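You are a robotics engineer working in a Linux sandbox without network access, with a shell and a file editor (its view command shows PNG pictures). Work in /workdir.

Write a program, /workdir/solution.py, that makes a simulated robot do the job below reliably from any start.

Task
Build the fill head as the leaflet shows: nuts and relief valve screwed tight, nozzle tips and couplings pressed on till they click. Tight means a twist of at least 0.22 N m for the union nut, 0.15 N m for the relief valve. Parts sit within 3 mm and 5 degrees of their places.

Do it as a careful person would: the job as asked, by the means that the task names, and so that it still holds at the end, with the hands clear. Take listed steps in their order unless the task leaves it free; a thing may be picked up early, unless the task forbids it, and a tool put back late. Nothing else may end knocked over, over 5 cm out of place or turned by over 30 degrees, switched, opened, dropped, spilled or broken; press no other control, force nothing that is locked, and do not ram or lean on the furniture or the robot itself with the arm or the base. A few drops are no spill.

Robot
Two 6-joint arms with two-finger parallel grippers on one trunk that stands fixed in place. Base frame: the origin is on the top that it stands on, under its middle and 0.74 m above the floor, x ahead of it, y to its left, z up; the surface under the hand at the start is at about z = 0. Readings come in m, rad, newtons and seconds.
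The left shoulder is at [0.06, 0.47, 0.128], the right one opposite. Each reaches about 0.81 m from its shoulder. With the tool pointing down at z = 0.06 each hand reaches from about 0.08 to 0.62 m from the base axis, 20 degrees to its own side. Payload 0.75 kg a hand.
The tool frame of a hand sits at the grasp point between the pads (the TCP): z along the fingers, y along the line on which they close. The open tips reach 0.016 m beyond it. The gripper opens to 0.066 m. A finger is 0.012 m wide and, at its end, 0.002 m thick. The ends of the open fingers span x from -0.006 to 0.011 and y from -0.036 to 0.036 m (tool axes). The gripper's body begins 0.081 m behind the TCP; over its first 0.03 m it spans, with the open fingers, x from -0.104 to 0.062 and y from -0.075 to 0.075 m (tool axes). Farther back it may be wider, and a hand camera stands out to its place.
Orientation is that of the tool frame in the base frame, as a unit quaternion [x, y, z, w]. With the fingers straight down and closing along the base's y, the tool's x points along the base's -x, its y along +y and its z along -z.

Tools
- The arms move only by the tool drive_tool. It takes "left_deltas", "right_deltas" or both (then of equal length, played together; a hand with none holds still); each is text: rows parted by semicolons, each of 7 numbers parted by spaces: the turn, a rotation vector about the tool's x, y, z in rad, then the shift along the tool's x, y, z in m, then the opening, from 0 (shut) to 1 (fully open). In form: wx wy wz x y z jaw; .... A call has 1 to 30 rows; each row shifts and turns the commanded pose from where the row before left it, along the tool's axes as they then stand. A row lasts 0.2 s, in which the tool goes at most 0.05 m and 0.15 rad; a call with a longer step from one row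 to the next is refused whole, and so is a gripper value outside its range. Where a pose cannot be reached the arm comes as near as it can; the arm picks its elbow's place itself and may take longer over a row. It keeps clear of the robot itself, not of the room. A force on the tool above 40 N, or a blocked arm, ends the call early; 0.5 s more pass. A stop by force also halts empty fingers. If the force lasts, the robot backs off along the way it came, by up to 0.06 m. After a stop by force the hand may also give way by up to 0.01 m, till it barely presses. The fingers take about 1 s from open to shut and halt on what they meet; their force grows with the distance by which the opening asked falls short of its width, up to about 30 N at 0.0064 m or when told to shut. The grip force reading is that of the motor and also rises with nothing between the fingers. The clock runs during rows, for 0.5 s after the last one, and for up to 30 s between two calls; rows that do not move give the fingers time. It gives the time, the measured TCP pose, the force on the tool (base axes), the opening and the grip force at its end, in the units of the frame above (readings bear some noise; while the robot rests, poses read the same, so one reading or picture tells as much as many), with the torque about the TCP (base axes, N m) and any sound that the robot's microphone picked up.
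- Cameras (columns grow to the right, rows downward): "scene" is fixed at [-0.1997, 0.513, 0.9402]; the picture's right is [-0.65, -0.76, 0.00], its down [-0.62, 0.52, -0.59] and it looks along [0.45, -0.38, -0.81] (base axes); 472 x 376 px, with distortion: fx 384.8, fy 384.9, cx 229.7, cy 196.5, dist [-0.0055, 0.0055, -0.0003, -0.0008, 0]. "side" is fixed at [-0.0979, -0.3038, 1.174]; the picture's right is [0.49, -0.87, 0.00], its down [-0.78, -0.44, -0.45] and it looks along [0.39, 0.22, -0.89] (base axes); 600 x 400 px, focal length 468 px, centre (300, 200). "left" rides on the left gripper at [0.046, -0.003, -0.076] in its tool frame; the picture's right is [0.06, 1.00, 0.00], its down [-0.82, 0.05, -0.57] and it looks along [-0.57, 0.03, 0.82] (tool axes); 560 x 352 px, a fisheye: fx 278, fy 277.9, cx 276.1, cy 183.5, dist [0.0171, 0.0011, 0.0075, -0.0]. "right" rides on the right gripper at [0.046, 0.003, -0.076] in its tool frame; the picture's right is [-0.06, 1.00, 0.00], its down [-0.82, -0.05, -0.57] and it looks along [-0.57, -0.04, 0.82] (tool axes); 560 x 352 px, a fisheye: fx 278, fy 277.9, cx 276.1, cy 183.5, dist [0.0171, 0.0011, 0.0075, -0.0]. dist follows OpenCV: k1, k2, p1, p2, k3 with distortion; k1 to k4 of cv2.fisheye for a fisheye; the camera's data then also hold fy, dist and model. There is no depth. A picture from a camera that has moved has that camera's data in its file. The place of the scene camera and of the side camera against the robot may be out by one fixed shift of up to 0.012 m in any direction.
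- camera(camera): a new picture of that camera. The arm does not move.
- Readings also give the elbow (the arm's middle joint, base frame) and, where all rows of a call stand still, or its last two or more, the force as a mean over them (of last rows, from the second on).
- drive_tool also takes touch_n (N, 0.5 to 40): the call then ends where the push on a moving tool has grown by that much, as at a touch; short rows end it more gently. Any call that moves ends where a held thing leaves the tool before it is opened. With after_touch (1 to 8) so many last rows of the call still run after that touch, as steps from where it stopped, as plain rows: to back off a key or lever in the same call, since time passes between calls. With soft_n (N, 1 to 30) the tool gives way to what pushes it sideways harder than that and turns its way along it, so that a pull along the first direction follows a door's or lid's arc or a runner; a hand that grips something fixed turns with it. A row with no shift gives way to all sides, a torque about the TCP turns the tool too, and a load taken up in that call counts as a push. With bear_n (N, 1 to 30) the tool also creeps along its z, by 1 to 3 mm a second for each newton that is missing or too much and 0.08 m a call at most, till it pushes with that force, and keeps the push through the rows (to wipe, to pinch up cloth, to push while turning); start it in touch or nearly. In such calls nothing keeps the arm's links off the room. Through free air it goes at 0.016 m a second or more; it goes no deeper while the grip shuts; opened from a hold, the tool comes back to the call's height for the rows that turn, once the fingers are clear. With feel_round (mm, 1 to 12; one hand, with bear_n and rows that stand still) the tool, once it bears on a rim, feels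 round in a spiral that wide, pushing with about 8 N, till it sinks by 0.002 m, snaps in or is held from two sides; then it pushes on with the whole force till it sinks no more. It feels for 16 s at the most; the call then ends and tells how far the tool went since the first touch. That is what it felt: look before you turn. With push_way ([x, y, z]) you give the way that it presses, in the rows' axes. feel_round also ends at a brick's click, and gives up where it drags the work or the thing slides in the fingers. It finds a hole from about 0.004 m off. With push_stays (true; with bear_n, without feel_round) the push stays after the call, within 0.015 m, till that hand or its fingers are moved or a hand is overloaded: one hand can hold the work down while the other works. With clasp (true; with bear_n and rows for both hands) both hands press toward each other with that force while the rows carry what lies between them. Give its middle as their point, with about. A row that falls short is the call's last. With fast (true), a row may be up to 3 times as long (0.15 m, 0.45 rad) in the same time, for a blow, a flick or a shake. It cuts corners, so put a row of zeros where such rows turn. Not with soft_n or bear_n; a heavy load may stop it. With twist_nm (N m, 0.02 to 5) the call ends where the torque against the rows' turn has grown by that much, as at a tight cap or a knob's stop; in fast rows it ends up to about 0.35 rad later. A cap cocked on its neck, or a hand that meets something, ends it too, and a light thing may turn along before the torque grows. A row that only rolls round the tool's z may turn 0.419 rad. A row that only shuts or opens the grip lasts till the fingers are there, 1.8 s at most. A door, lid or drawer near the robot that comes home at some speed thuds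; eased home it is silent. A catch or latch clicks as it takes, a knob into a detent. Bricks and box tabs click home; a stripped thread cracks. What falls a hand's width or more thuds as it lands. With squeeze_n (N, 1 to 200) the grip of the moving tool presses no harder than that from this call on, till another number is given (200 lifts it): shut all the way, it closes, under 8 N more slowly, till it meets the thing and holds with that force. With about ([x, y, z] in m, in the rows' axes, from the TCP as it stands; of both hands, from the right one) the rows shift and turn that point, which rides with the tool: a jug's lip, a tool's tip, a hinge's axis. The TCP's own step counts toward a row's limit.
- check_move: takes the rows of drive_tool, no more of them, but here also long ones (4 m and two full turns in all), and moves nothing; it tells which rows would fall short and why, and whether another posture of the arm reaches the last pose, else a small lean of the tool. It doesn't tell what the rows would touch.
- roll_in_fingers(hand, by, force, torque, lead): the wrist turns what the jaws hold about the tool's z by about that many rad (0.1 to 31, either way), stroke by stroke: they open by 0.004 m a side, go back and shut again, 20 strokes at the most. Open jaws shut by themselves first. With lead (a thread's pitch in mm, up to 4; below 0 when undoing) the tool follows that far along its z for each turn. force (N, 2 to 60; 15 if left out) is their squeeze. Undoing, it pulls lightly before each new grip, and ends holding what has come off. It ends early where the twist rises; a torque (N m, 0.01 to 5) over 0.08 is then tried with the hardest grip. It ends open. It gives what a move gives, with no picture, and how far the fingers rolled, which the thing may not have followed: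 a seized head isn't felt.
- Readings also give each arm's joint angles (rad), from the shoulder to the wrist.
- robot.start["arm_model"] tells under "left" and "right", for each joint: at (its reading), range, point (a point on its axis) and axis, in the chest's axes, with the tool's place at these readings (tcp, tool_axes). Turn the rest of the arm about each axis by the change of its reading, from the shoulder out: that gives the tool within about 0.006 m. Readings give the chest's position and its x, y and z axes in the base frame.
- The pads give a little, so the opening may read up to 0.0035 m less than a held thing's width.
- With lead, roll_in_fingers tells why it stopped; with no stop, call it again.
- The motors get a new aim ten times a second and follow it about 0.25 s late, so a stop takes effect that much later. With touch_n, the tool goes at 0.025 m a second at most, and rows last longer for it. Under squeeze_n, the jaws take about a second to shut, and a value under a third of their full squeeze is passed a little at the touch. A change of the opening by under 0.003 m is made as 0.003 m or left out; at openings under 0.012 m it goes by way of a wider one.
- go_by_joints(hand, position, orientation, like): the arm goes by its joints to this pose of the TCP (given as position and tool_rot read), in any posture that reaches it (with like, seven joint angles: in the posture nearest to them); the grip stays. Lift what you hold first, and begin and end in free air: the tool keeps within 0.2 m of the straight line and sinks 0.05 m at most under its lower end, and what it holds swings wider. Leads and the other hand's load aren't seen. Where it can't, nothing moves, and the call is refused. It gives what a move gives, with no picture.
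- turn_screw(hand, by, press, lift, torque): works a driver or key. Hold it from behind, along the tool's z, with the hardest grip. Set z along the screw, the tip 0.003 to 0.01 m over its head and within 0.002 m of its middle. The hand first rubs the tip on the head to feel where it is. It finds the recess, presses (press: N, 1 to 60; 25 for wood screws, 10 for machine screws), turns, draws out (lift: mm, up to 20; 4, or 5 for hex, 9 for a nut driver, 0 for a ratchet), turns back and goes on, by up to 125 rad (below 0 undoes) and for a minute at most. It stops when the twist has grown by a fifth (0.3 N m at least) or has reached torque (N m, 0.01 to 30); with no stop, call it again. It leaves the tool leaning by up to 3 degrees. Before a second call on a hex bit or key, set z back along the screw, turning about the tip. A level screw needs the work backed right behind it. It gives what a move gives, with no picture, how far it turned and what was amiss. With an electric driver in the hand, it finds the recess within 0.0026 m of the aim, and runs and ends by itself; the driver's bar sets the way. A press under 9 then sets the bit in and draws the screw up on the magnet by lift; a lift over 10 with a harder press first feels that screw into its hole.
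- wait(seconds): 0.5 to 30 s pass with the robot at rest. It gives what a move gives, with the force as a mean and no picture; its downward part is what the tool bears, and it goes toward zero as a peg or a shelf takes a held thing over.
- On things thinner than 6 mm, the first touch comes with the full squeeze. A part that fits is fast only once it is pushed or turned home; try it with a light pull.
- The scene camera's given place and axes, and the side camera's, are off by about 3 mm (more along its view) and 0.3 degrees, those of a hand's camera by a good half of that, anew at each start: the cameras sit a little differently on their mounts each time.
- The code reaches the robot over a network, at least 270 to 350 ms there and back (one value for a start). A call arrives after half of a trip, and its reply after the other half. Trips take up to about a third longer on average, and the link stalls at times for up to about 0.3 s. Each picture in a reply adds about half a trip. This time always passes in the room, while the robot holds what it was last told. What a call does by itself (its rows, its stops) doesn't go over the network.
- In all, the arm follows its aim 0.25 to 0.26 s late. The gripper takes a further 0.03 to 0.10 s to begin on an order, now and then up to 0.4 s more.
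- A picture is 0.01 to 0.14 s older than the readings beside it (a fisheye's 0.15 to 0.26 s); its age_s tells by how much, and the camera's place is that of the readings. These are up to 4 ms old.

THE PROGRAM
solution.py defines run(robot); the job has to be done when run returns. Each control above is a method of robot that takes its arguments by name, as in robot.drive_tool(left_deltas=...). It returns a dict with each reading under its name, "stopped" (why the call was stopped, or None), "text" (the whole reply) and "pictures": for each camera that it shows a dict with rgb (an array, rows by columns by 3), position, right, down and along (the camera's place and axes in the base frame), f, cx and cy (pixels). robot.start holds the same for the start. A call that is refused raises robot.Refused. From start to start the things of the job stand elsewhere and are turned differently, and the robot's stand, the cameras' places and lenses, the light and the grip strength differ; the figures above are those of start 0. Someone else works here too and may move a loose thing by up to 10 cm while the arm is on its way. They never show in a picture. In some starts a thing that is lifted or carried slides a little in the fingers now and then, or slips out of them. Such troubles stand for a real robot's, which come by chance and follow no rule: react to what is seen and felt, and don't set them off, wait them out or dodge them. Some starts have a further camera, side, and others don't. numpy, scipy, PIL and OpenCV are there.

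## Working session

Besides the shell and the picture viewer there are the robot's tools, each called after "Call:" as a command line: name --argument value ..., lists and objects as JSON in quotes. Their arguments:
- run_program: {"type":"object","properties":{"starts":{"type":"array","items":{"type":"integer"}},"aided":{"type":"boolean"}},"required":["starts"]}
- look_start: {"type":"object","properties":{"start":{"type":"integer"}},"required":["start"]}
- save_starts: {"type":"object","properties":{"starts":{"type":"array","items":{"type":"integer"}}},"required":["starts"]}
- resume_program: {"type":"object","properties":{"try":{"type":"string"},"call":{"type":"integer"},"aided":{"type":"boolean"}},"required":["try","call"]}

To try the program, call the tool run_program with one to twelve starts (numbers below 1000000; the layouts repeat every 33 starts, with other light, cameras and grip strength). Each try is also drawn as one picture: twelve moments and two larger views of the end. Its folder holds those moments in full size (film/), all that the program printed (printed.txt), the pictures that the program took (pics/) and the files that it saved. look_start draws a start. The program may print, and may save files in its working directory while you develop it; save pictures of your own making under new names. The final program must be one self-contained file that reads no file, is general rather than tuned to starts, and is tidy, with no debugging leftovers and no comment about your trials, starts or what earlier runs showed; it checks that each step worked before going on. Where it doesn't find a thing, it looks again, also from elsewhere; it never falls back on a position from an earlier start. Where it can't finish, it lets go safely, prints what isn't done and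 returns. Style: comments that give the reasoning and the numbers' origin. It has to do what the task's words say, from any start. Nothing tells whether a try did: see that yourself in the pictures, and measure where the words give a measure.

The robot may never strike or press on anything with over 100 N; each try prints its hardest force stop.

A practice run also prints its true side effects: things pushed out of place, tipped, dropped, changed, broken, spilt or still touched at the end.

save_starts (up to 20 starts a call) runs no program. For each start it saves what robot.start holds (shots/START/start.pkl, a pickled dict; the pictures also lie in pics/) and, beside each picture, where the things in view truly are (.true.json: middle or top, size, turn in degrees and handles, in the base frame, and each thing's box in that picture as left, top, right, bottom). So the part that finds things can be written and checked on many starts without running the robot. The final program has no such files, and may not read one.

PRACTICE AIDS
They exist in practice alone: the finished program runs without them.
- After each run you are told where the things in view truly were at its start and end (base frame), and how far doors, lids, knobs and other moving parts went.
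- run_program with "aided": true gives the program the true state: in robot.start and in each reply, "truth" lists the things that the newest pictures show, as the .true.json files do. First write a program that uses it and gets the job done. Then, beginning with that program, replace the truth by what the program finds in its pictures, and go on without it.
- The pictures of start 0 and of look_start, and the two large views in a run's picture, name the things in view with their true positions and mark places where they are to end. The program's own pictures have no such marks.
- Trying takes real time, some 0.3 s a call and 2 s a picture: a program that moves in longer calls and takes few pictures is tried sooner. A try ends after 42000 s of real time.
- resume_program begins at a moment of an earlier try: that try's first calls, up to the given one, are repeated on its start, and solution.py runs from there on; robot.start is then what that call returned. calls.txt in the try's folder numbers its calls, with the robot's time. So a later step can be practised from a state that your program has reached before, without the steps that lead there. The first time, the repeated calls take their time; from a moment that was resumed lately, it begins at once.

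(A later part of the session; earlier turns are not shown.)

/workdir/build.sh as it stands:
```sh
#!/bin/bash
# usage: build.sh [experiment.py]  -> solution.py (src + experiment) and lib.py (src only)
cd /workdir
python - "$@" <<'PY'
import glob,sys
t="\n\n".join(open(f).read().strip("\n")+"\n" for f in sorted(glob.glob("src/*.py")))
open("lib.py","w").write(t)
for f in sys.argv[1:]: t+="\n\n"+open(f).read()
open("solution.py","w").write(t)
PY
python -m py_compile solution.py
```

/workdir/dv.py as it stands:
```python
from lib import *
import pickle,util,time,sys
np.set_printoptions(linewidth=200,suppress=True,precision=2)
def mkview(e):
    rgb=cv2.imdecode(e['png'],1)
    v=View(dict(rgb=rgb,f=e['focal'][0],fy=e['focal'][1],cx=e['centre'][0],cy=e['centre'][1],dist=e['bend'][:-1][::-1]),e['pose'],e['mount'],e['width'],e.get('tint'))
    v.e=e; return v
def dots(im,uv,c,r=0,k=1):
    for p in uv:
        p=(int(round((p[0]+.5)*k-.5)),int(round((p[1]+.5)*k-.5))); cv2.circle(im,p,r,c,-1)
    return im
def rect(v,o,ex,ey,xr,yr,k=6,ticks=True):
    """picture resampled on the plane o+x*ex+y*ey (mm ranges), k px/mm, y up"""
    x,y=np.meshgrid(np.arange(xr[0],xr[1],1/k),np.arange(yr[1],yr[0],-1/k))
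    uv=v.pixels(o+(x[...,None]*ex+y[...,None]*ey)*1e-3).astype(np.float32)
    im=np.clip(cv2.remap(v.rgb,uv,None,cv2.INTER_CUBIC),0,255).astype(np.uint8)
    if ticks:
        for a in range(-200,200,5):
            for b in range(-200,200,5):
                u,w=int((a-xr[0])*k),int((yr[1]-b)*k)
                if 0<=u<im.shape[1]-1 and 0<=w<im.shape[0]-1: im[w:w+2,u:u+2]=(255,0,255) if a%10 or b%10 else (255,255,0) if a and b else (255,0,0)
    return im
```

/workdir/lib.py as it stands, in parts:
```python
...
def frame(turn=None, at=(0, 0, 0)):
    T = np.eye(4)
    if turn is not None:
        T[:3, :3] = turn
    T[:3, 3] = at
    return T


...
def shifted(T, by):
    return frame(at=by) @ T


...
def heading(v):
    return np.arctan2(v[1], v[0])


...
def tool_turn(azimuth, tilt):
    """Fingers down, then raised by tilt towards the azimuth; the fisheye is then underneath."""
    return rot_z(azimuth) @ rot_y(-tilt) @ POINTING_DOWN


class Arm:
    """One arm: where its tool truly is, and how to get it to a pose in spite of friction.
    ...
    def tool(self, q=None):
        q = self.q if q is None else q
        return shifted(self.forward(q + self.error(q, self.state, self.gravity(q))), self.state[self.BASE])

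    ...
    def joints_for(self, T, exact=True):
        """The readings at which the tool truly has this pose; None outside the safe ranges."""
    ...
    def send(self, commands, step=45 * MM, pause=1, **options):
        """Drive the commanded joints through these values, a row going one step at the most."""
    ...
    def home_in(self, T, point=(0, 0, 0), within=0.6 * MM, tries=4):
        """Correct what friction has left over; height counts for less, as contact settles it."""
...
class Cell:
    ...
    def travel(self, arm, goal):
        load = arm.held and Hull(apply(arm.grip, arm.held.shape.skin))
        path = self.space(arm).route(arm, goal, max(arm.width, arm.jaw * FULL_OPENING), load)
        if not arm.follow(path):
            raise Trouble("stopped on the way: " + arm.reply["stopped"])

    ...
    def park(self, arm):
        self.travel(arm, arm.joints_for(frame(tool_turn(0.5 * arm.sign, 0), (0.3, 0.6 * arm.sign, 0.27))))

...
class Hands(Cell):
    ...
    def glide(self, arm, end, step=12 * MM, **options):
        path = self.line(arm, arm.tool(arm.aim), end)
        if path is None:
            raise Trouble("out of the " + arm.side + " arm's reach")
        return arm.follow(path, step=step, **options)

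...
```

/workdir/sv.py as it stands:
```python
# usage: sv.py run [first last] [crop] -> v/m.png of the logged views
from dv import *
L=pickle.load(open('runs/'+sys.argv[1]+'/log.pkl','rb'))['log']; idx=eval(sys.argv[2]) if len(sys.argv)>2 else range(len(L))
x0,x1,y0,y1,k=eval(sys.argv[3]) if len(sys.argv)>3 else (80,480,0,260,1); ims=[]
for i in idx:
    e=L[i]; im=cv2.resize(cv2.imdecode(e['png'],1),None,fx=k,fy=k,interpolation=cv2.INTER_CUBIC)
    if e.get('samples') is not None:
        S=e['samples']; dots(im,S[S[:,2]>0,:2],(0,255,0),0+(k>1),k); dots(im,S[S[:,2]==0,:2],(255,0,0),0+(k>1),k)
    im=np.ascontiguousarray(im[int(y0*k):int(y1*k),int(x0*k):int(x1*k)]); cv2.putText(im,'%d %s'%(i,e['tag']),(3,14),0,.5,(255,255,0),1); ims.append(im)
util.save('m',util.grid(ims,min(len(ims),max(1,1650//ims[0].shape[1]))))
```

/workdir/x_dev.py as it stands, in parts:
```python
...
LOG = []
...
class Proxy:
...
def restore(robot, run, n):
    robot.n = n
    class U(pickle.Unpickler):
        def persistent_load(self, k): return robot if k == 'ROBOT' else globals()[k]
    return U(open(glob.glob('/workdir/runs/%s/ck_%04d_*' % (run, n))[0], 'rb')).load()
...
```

Call:
resume_program --try "012_start0" --call 137

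```text
start 0: the program ran to its end; ended at 483 s after 66 calls; force stops 1, the hardest at 77 N; side effects: fh tube is still touched; picture: runs/013_start0/film.png
truly, at the start (base frame, m): fill tube middle [0.319, 0.345, 0.066], turned -92.0 degrees; can bell middle [0.364, -0.358, 0.015], turned 137.0 degrees; fill tube middle [0.318, 0.3, 0.066], turned -92.0 degrees; can bell middle [0.578, -0.431, 0.015], turned -54.0 degrees; fill tube middle [0.316, 0.256, 0.066], turned -92.0 degrees; can bell middle [0.346, -0.628, 0.015], turned -25.0 degrees; fill tube middle [0.314, 0.211, 0.066], turned -92.0 degrees; can bell middle [0.146, -0.215, 0.015], turned 42.0 degrees; union nut middle [0.078, 0.276, 0.009], turned -59.0 degrees; nozzle tip middle [0.31, -0.492, 0.009], turned -25.0 degrees; union nut middle [0.428, 0.018, 0.009], turned -163.0 degrees; nozzle tip middle [0.421, -0.251, 0.009], turned -155.0 degrees; union nut middle [0.587, 0.28, 0.009], turned 36.0 degrees; nozzle tip middle [0.25, -0.299, 0.009], turned -113.0 degrees; union nut middle [0.459, 0.182, 0.009], turned -136.0 degrees; nozzle tip middle [0.476, -0.373, 0.009], turned -123.0 degrees
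truly, at the end (base frame, m): fill tube middle [0.319, 0.345, 0.066], turned -92.0 degrees; can bell middle [0.364, -0.358, 0.015], turned 137.0 degrees; fill tube middle [0.318, 0.3, 0.066], turned -92.0 degrees; can bell middle [0.578, -0.431, 0.015], turned -54.0 degrees; fill tube middle [0.316, 0.256, 0.066], turned -92.0 degrees; can bell middle [0.346, -0.628, 0.015], turned -25.0 degrees; fill tube middle [0.332, 0.026, 0.102], turned -111.0 degrees; can bell middle [0.146, -0.215, 0.015], turned 42.0 degrees; union nut middle [0.078, 0.276, 0.009], turned -59.0 degrees; nozzle tip middle [0.31, -0.492, 0.009], turned -25.0 degrees; union nut middle [0.428, 0.018, 0.009], turned -163.0 degrees; nozzle tip middle [0.421, -0.251, 0.009], turned -155.0 degrees; union nut middle [0.587, 0.28, 0.009], turned 36.0 degrees; nozzle tip middle [0.25, -0.299, 0.009], turned -113.0 degrees; union nut middle [0.332, 0.025, 0.062], turned 90.0 degrees; nozzle tip middle [0.476, -0.373, 0.009], turned -123.0 degrees
 miss [ 3.3 -2.6  2.9] rot [-0.6 -0.7 -0.1] w 49.8 gf 0 F [10. -8. -2.] 
shut z 27.1 miss [ 2.9 -2.2  2.7] rot [-0.6 -0.7  0.1] w 33.4 gf 30 F [11. -9. -1.] 
lifted z 61.9  w 33.4 gf 30 F [-1.  1. -6.] 
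 held 36 0.60 foot [-0.45  0.08  0.53] axis [ 2.7  -0.31  0.02]
 manif 64 0.85 [-0.15 -0.15 -0.46]
 held 37 0.62 foot [ 1.27  0.05 -1.48] axis [-1.99  0.23 -0.03]
 manif 63 0.86 [0.3  0.09 0.35]
 held 35 0.58 foot [ 0.09 -0.04 -0.07] axis [-0.25  0.09  0.  ]
 foot miss [-0.31 -1.44 -0.1 ]
h+156 z 179.5 miss [ 1.2 -1.5 -2.1] rot [ 0.1 -0.2 -0.2] w 33.4 gf 30 F [ 12. -21.   4.] 
h+150 z 173.8 miss [ 1.2 -1.4 -1.8] rot [ 0.1 -0.2 -0.1] w 33.4 gf 30 F [ 12. -20.   5.] 
h+144 z 167.1 miss [ 1.1 -1.1 -2.5] rot [ 0.1 -0.2 -0.1] w 33.4 gf 30 F [ 12. -19.   4.] 
h+138 z 161.4 miss [ 0.8 -1.1 -2.2] rot [ 0.1 -0.1 -0. ] w 33.4 gf 30 F [  8. -14.   3.] 
h+132 z 155.4 miss [ 0.5 -1.2 -2.2] rot [ 0.1 -0.   0. ] w 33.4 gf 30 F [ 12. -19.   4.] 
h+126 z 149.9 miss [ 0.4 -1.2 -1.7] rot [0. 0. 0.] w 33.4 gf 30 F [ 11. -19.   3.] 
h+100 z 123.7 miss [ 0.3 -0.6 -1.9] rot [ 0.1 -0.1  0.3] w 33.4 gf 30 F [ 10. -17.   2.] 
h+75 z 99.5 miss [-0.  -1.1 -1.1] rot [ 0.  0. -0.] w 33.4 gf 30 F [-3.  4. -0.] 
h+66 z 95.8 miss [ 1.9 -1.6  4.2] rot [-0.5 -0.2  0. ] w 33.4 gf 30 F [  8. -13.   2.] 
 manif 53 0.93 [ 0.    0.06 -0.12]
 held 27 0.45 foot [0.29 0.15 0.23] axis [-0.62 -0.71  0.01]
 manif 51 0.96 [ 0.23  0.25 -0.3 ]
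 held 25 0.42 foot [0.48 0.06 0.28] axis [-0.99 -0.57  0.02]
 foot miss [ 1.05 -1.9   2.61]
CK 188
h+60 z 86.6 miss [ 1.8 -0.5  1. ] rot [-0.  -0.1  0.2] w 33.4 gf 30 F [ 0. -2.  3.] 
h+57 z 85.3 miss [ 1.5 -0.6  2.7] rot [-0.1 -0.2  0. ] w 33.4 gf 30 F [  6. -11.  -1.] 
h+54 z 84.4 miss [ 1.2 -1.   4.8] rot [-0.1 -0.3  0. ] w 33.4 gf 30 F [  7. -12.   2.] 
h+52 z 81.4 miss [ 0.6 -1.1  3.8] rot [-0.3 -0.3  0. ] w 33.4 gf 30 F [-2.  6.  7.] 
h+50 z 81.1 miss [ 0.5 -1.   5.5] rot [-0.3 -0.3  0. ] w 33.4 gf 30 F [-0.  0. 11.] 
roll z 82.0  w 33.4 gf 16 F [-6.  8. -2.] stops so far: 1, the hardest at 77 N stopped: the force on the tool passed its limit at 77 N (the readings are from after the stop); the commanded pose is now the measured one fingers rolled: 0.0 strokes: 0
roll z 88.1  w 11.0 gf 15 F [ 3. -5.  4.] stops so far: 1, the hardest at 77 N fingers rolled: 2.653 strokes: 4 stopped: the grip shut on nothing
roll z 88.7  w 11.0 gf 13 F [ 3. -4.  1.] stops so far: 1, the hardest at 77 N fingers rolled: 6.196 strokes: 6 stopped: the arm has no room for the strokes
```

```bash
cd /workdir && head -n 17 runs/013_start0/printed.txt; python sv.py 013_start0 "range(0,15)" "(130,430,0,230,1)"
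```

```text
spin gap 27.4 [-1.03  0.66  1.02  0.04  1.49 -0.01]
h+100 z 101.0 miss [1.  0.2 1. ] rot [-0.4 -0.2 -0.1] w 44.5 gf 0 F [ 3. -3.  4.] 
h+86 z 87.3 miss [ 0.9 -0.   1.3] rot [-0.4 -0.2 -0. ] w 44.5 gf 0 F [ 2. -3.  4.] 
h+82 z 83.0 miss [ 1.2 -0.6  1. ] rot [-0.4 -0.2 -0. ] w 44.5 gf 0 F [ 2. -2.  4.] 
h+79 z 80.3 miss [1.1 0.1 1.3] rot [-0.4 -0.2  0. ] w 44.5 gf 0 F [ 2. -2.  4.] 
h+76 z 79.9 miss [ 1.5 -1.1  3.9] rot [-0.6 -0.3  0. ] w 44.5 gf 0 F [ 1. -2. 10.] 
h+73 z 80.0 miss [ 2.5 -2.4  7. ] rot [-1.2 -0.7  0. ] w 44.5 gf 0 F [ 4. -7. 14.] 
h+70 z 80.1 miss [ 2.4 -2.4 10.1] rot [-1.  -0.9  0. ] w 44.5 gf 0 F [ 4. -6. 16.] 
h+67 z 80.0 miss [ 3.  -3.5 13. ] rot [-1.4 -1.1  0. ] w 44.5 gf 0 F [ 6. -9. 19.] 
spin gap 11.3 [-0.63  0.62  1.34  0.04  1.21  0.12]
 relook 0.71 [-0.4  -0.17  0.24]
down z 25.7 miss [ 2.4 -1.2  1.2] rot [-0.4 -0.4 -0. ] w 49.8 gf 0 F [ 3. -1.  3.] 
homed z 27.3 miss [ 3.3 -2.6  2.9] rot [-0.6 -0.7 -0.1] w 49.8 gf 0 F [10. -8. -2.] 
shut z 27.1 miss [ 2.9 -2.2  2.7] rot [-0.6 -0.7  0.1] w 33.4 gf 30 F [11. -9. -1.] 
lifted z 61.9  w 33.4 gf 30 F [-1.  1. -6.] 
 held 36 0.60 foot [-0.45  0.08  0.53] axis [ 2.7  -0.31  0.02]
 manif 64 0.85 [-0.15 -0.15 -0.46]
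```

View /workdir/v/m.png

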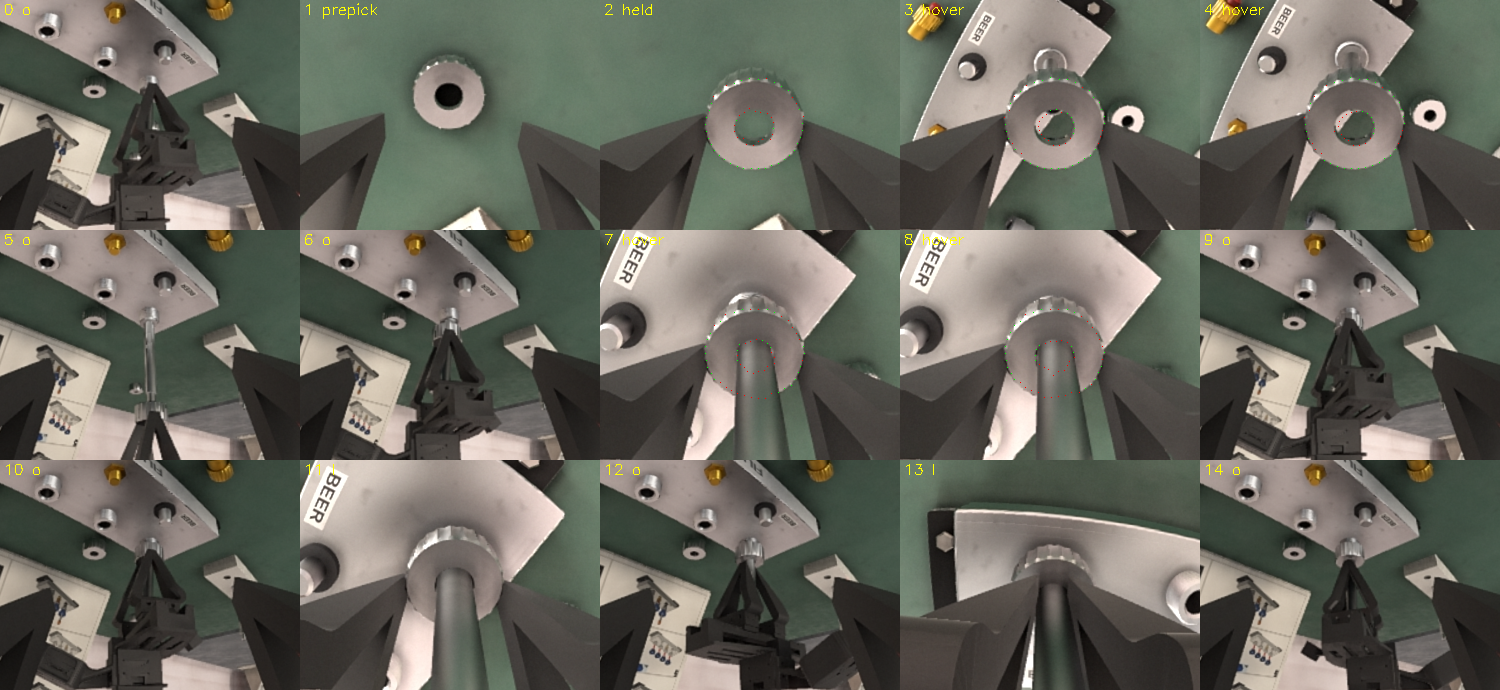

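```bash
cd /workdir
cat >> x_dev.py <<'EOF'
MOVES = []
_send = Arm.send
def _logged_send(self, commands, **k):
    q0, c0 = self.q, self.command; ok = _send(self, commands, **k)
    MOVES.append(dict(side=self.side, q0=q0, c0=c0, q=self.q, c=self.command, aim=self.aim, d=self.direction, n=self.robot.n, F=self.force, w=self.width, ok=ok)); return ok
Arm.send = _logged_send
def dump(cell):
    pickle.dump(dict(log=LOG, manifold=cell.manifold, moves=MOVES), open('log.pkl', 'wb'))
EOF
cat > x_e.py <<'EOF'
def run(robot):
    robot = Proxy(robot); cell = restore(robot, '012_start0', 137); L, R = cell.arms; M = cell.manifold[:3, 3]; P = cell.parts
    np.set_printoptions(precision=1)
    try:
        cell.park(R)
        for p in ((0.46, 0.30, 0.03), (0.36, -0.02, 0.12)):
            q = L.joints_for(frame(tool_turn(heading(p - L.shoulder), 0), p)); T = L.tool(q)
            cell.travel(L, L.joints_for(shifted(T, 0.04 * Z))); cell.glide(L, T)
            def s(t): print(t, 'q-aim', (L.q - q) * 1e3, 'c-q', (L.command - L.q) * 1e3, 'tcp', (L.tool() - T)[:3, 3] * 1e3)
            s('glide'); L.send([], pause=5); s('wait ')
            for k in range(3): L.home_in(T, tries=1, within=0); s('home ')
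            # hysteresis loops of each big joint
            c0 = L.command.copy()
            for j, amp in ((1, 0.04), (2, 0.03)):
                out = []
                for a in np.r_[np.arange(1, 9), np.arange(7, -9, -1), np.arange(-7, 1)] / 8:
                    L.send([c0 + amp * a * np.eye(6)[j]]); out.append('%d:%.0f' % ((L.command - q)[j] * 1e3, (L.q - q)[j] * 1e3))
                print(j, ' '.join(out))
            cell.glide(L, shifted(T, 0.04 * Z))
    except Trouble: traceback.print_exc()
    finally: dump(cell)
EOF
./build.sh x_dev.py x_h.py x_e.py
```

```text
(no output)
```

Call:
resume_program --try "012_start0" --call 137

```text
start 0: the program crashed; ended at 404 s after 74 calls; force stops 0; side effects: none; picture: runs/014_start0/film.png
truly, at the start (base frame, m): fill tube middle [0.319, 0.345, 0.066], turned -92.0 degrees; can bell middle [0.364, -0.358, 0.015], turned 137.0 degrees; fill tube middle [0.318, 0.3, 0.066], turned -92.0 degrees; can bell middle [0.578, -0.431, 0.015], turned -54.0 degrees; fill tube middle [0.316, 0.256, 0.066], turned -92.0 degrees; can bell middle [0.346, -0.628, 0.015], turned -25.0 degrees; fill tube middle [0.314, 0.211, 0.066], turned -92.0 degrees; can bell middle [0.146, -0.215, 0.015], turned 42.0 degrees; union nut middle [0.078, 0.276, 0.009], turned -59.0 degrees; nozzle tip middle [0.31, -0.492, 0.009], turned -25.0 degrees; union nut middle [0.428, 0.018, 0.009], turned -163.0 degrees; nozzle tip middle [0.421, -0.251, 0.009], turned -155.0 degrees; union nut middle [0.587, 0.28, 0.009], turned 36.0 degrees; nozzle tip middle [0.25, -0.299, 0.009], turned -113.0 degrees; union nut middle [0.459, 0.182, 0.009], turned -136.0 degrees; nozzle tip middle [0.476, -0.373, 0.009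], turned -123.0 degrees
truly, at the end (base frame, m): fill tube middle [0.319, 0.345, 0.066], turned -92.0 degrees; can bell middle [0.364, -0.358, 0.015], turned 137.0 degrees; fill tube middle [0.318, 0.3, 0.066], turned -92.0 degrees; can bell middle [0.578, -0.431, 0.015], turned -54.0 degrees; fill tube middle [0.316, 0.256, 0.066], turned -92.0 degrees; can bell middle [0.346, -0.628, 0.015], turned -25.0 degrees; fill tube middle [0.332, 0.025, 0.102], turned -93.0 degrees; can bell middle [0.146, -0.215, 0.015], turned 42.0 degrees; union nut middle [0.078, 0.276, 0.009], turned -59.0 degrees; nozzle tip middle [0.31, -0.492, 0.009], turned -25.0 degrees; union nut middle [0.428, 0.018, 0.009], turned -163.0 degrees; nozzle tip middle [0.421, -0.251, 0.009], turned -155.0 degrees; union nut middle [0.587, 0.28, 0.009], turned 36.0 degrees; nozzle tip middle [0.25, -0.299, 0.009], turned -113.0 degrees; union nut middle [0.459, 0.182, 0.009], turned -136.0 degrees; nozzle tip middle [0.476, -0.373, 0.009], turned -123.0 degrees
glide q-aim [  2.4   4.9 -14.8  -1.1  11.    2.1] c-q [ -0.2  -8.   14.8  -1.2 -15.6  -4.9] tcp [ 2.6 -0.2  1.7]
wait  q-aim [  1.    4.2 -10.5   1.1   7.9  -0.5] c-q [  1.2  -7.3  10.5  -3.4 -12.5  -2.3] tcp [ 1.8 -0.1  0.9]
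home  q-aim [ 1.3  6.5  1.3 -1.9 -2.7 -1.1] c-q [ -3.5 -46.5   9.3  -1.5  -9.7  -1.7] tcp [-0.4  0.4 -3.2]
home  q-aim [ -3.8   1.  -11.1   6.4   8.7   0.5] c-q [  0.3 -47.4  -3.9  -3.7  -6.7   2.3] tcp [ 1.6 -1.3  2.5]
home  q-aim [ 1.4 -4.5 -7.1 -0.3  0.6  3. ] c-q [  0.8 -42.9   7.1  -2.   -5.2  -0.2] tcp [ 2.8 -0.5  3.9]
1 -42:-5 -37:-4 -32:-5 -27:-7 -22:-7 -17:-7 -12:-6 -7:-6 -12:-5 -17:-5 -22:-5 -27:-5 -32:-5 -37:-5 -42:-6 -47:-7 -52:-12 -57:-15 -62:-17 -67:-24 -72:-30 -77:-31 -82:-39 -87:-48 -82:-48 -77:-49 -72:-49 -67:-50 -62:-50 -57:-49 -52:-50 -47:-44
2 3:6 7:11 11:11 15:15 18:19 22:21 26:26 30:30 26:30 22:30 18:29 15:28 11:25 7:22 3:20 0:13 -3:12 -7:7 -11:2 -14:-4 -18:-7 -22:-10 -26:-13 -29:-16 -26:-18 -22:-19 -18:-18 -14:-12 -11:-10 -7:-8 -3:-3 0:-1
Traceback (most recent call last):
  File "solution.py", line 1312, in run
    s('glide'); L.send([], pause=5); s('wait ')
    ~^^^^^^^^^
  File "solution.py", line 1311, in s
    def s(t): print(t, 'q-aim', (L.q - q) * 1e3, 'c-q', (L.command - L.q) * 1e3, 'tcp', (L.tool() - T)[:3, 3] * 1e3)
                                 ~~~~^~~
TypeError: unsupported operand type(s) for -: 'float' and 'NoneType'
```

```bash
cd /workdir && cat runs/014_start0/printed.txt
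```

```text
glide q-aim [  2.4   4.9 -14.8  -1.1  11.    2.1] c-q [ -0.2  -8.   14.8  -1.2 -15.6  -4.9] tcp [ 2.6 -0.2  1.7]
wait  q-aim [  1.    4.2 -10.5   1.1   7.9  -0.5] c-q [  1.2  -7.3  10.5  -3.4 -12.5  -2.3] tcp [ 1.8 -0.1  0.9]
home  q-aim [ 1.3  6.5  1.3 -1.9 -2.7 -1.1] c-q [ -3.5 -46.5   9.3  -1.5  -9.7  -1.7] tcp [-0.4  0.4 -3.2]
home  q-aim [ -3.8   1.  -11.1   6.4   8.7   0.5] c-q [  0.3 -47.4  -3.9  -3.7  -6.7   2.3] tcp [ 1.6 -1.3  2.5]
home  q-aim [ 1.4 -4.5 -7.1 -0.3  0.6  3. ] c-q [  0.8 -42.9   7.1  -2.   -5.2  -0.2] tcp [ 2.8 -0.5  3.9]
1 -42:-5 -37:-4 -32:-5 -27:-7 -22:-7 -17:-7 -12:-6 -7:-6 -12:-5 -17:-5 -22:-5 -27:-5 -32:-5 -37:-5 -42:-6 -47:-7 -52:-12 -57:-15 -62:-17 -67:-24 -72:-30 -77:-31 -82:-39 -87:-48 -82:-48 -77:-49 -72:-49 -67:-50 -62:-50 -57:-49 -52:-50 -47:-44
2 3:6 7:11 11:11 15:15 18:19 22:21 26:26 30:30 26:30 22:30 18:29 15:28 11:25 7:22 3:20 0:13 -3:12 -7:7 -11:2 -14:-4 -18:-7 -22:-10 -26:-13 -29:-16 -26:-18 -22:-19 -18:-18 -14:-12 -11:-10 -7:-8 -3:-3 0:-1
Traceback (most recent call last):
  File "solution.py", line 1312, in run
    s('glide'); L.send([], pause=5); s('wait ')
    ~^^^^^^^^^
  File "solution.py", line 1311, in s
    def s(t): print(t, 'q-aim', (L.q - q) * 1e3, 'c-q', (L.command - L.q) * 1e3, 'tcp', (L.tool() - T)[:3, 3] * 1e3)
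                                 ~~~~^~~
TypeError: unsupported operand type(s) for -: 'float' and 'NoneType'
```

```bash
cd /workdir && ls -la && wc -l src/*.py x_*.py && cat build.sh
```

```text
total 976
drwxr-xr-x  9 agent agent   4096 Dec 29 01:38 .
drwxr-xr-x 22 root  root    4096 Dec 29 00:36 ..
-rw-r--r--  1 agent agent 147574 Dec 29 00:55 D.pkl
drwxr-xr-x  2 agent agent   4096 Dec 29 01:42 __pycache__
-rw-r--r--  1 agent agent    572 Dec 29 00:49 a1.py
-rw-r--r--  1 agent agent    967 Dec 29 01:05 a10.py
-rw-r--r--  1 agent agent   2752 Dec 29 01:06 a11.py
-rw-r--r--  1 agent agent    828 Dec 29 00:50 a2.py
-rw-r--r--  1 agent agent   4403 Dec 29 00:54 a3.py
-rw-r--r--  1 agent agent   1169 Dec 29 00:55 a4.py
-rw-r--r--  1 agent agent   1773 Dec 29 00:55 a5.py
-rw-r--r--  1 agent agent   2263 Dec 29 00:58 a6.py
-rw-r--r--  1 agent agent   2039 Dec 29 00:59 a7.py
-rw-r--r--  1 agent agent   1253 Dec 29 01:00 a8.py
-rw-r--r--  1 agent agent    720 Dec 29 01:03 a9.py
-rw-r--r--  1 agent agent   1578 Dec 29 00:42 base0.py
-rwxr-xr-x  1 agent agent    383 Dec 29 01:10 build.sh
-rw-r--r--  1 agent agent   2082 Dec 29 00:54 dev.py
-rw-r--r--  1 agent agent   1151 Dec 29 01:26 dv.py
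-rw-r--r--  1 agent agent    486 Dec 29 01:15 fake.py
-rw-r--r--  1 agent agent   3210 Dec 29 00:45 kin0.py
-rw-r--r--  1 agent agent  59805 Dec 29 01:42 lib.py
-rw-r--r--  1 agent agent   4792 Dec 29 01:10 old_press.py
drwxr-xr-x  2 agent agent   4096 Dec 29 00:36 pics
-rw-r--r--  1 agent agent 538790 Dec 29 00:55 poses.pkl
drwxr-xr-x 23 agent agent   4096 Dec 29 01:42 runs
drwxr-xr-x 42 agent agent   4096 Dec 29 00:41 shots
-rw-r--r--  1 agent agent  66091 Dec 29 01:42 solution.py
drwxr-xr-x  2 agent agent   4096 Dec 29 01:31 src
drwxr-xr-x  3 agent agent   4096 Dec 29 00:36 start0
-rw-r--r--  1 agent agent    781 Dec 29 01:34 sv.py
-rw-r--r--  1 agent agent   1416 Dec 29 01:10 t1.py
-rw-r--r--  1 agent agent    762 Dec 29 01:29 t2.py
-rw-r--r--  1 agent agent    808 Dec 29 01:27 t3.py
-rw-r--r--  1 agent agent   1949 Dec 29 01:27 t4.py
-rw-r--r--  1 agent agent    583 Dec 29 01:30 t5.py
-rw-r--r--  1 agent agent   1633 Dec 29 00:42 util.py
drwxr-xr-x  2 agent agent   4096 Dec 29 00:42 v
-rw-r--r--  1 agent agent    544 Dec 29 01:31 x_base.py
-rw-r--r--  1 agent agent   2155 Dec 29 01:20 x_close.py
-rw-r--r--  1 agent agent   1874 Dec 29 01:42 x_dev.py
-rw-r--r--  1 agent agent   1235 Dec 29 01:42 x_e.py
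-rw-r--r--  1 agent agent   3171 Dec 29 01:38 x_h.py
-rw-r--r--  1 agent agent    869 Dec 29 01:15 x_survey.py
   92 src/10_geometry.py
  130 src/20_shapes.py
  121 src/25_things.py
  207 src/30_camera.py
  123 src/35_plan.py
  255 src/40_arm.py
   82 src/45_space.py
  164 src/50_cell.py
   34 src/60_hands.py
   11 x_base.py
   34 x_close.py
   34 x_dev.py
   21 x_e.py
   44 x_h.py
   18 x_survey.py
 1370 total
#!/bin/bash
# usage: build.sh [experiment.py]  -> solution.py (src + experiment) and lib.py (src only)
cd /workdir
python - "$@" <<'PY'
import glob,sys
t="\n\n".join(open(f).read().strip("\n")+"\n" for f in sorted(glob.glob("src/*.py")))
open("lib.py","w").write(t)
for f in sys.argv[1:]: t+="\n\n"+open(f).read()
open("solution.py","w").write(t)
PY
python -m py_compile solution.py
```

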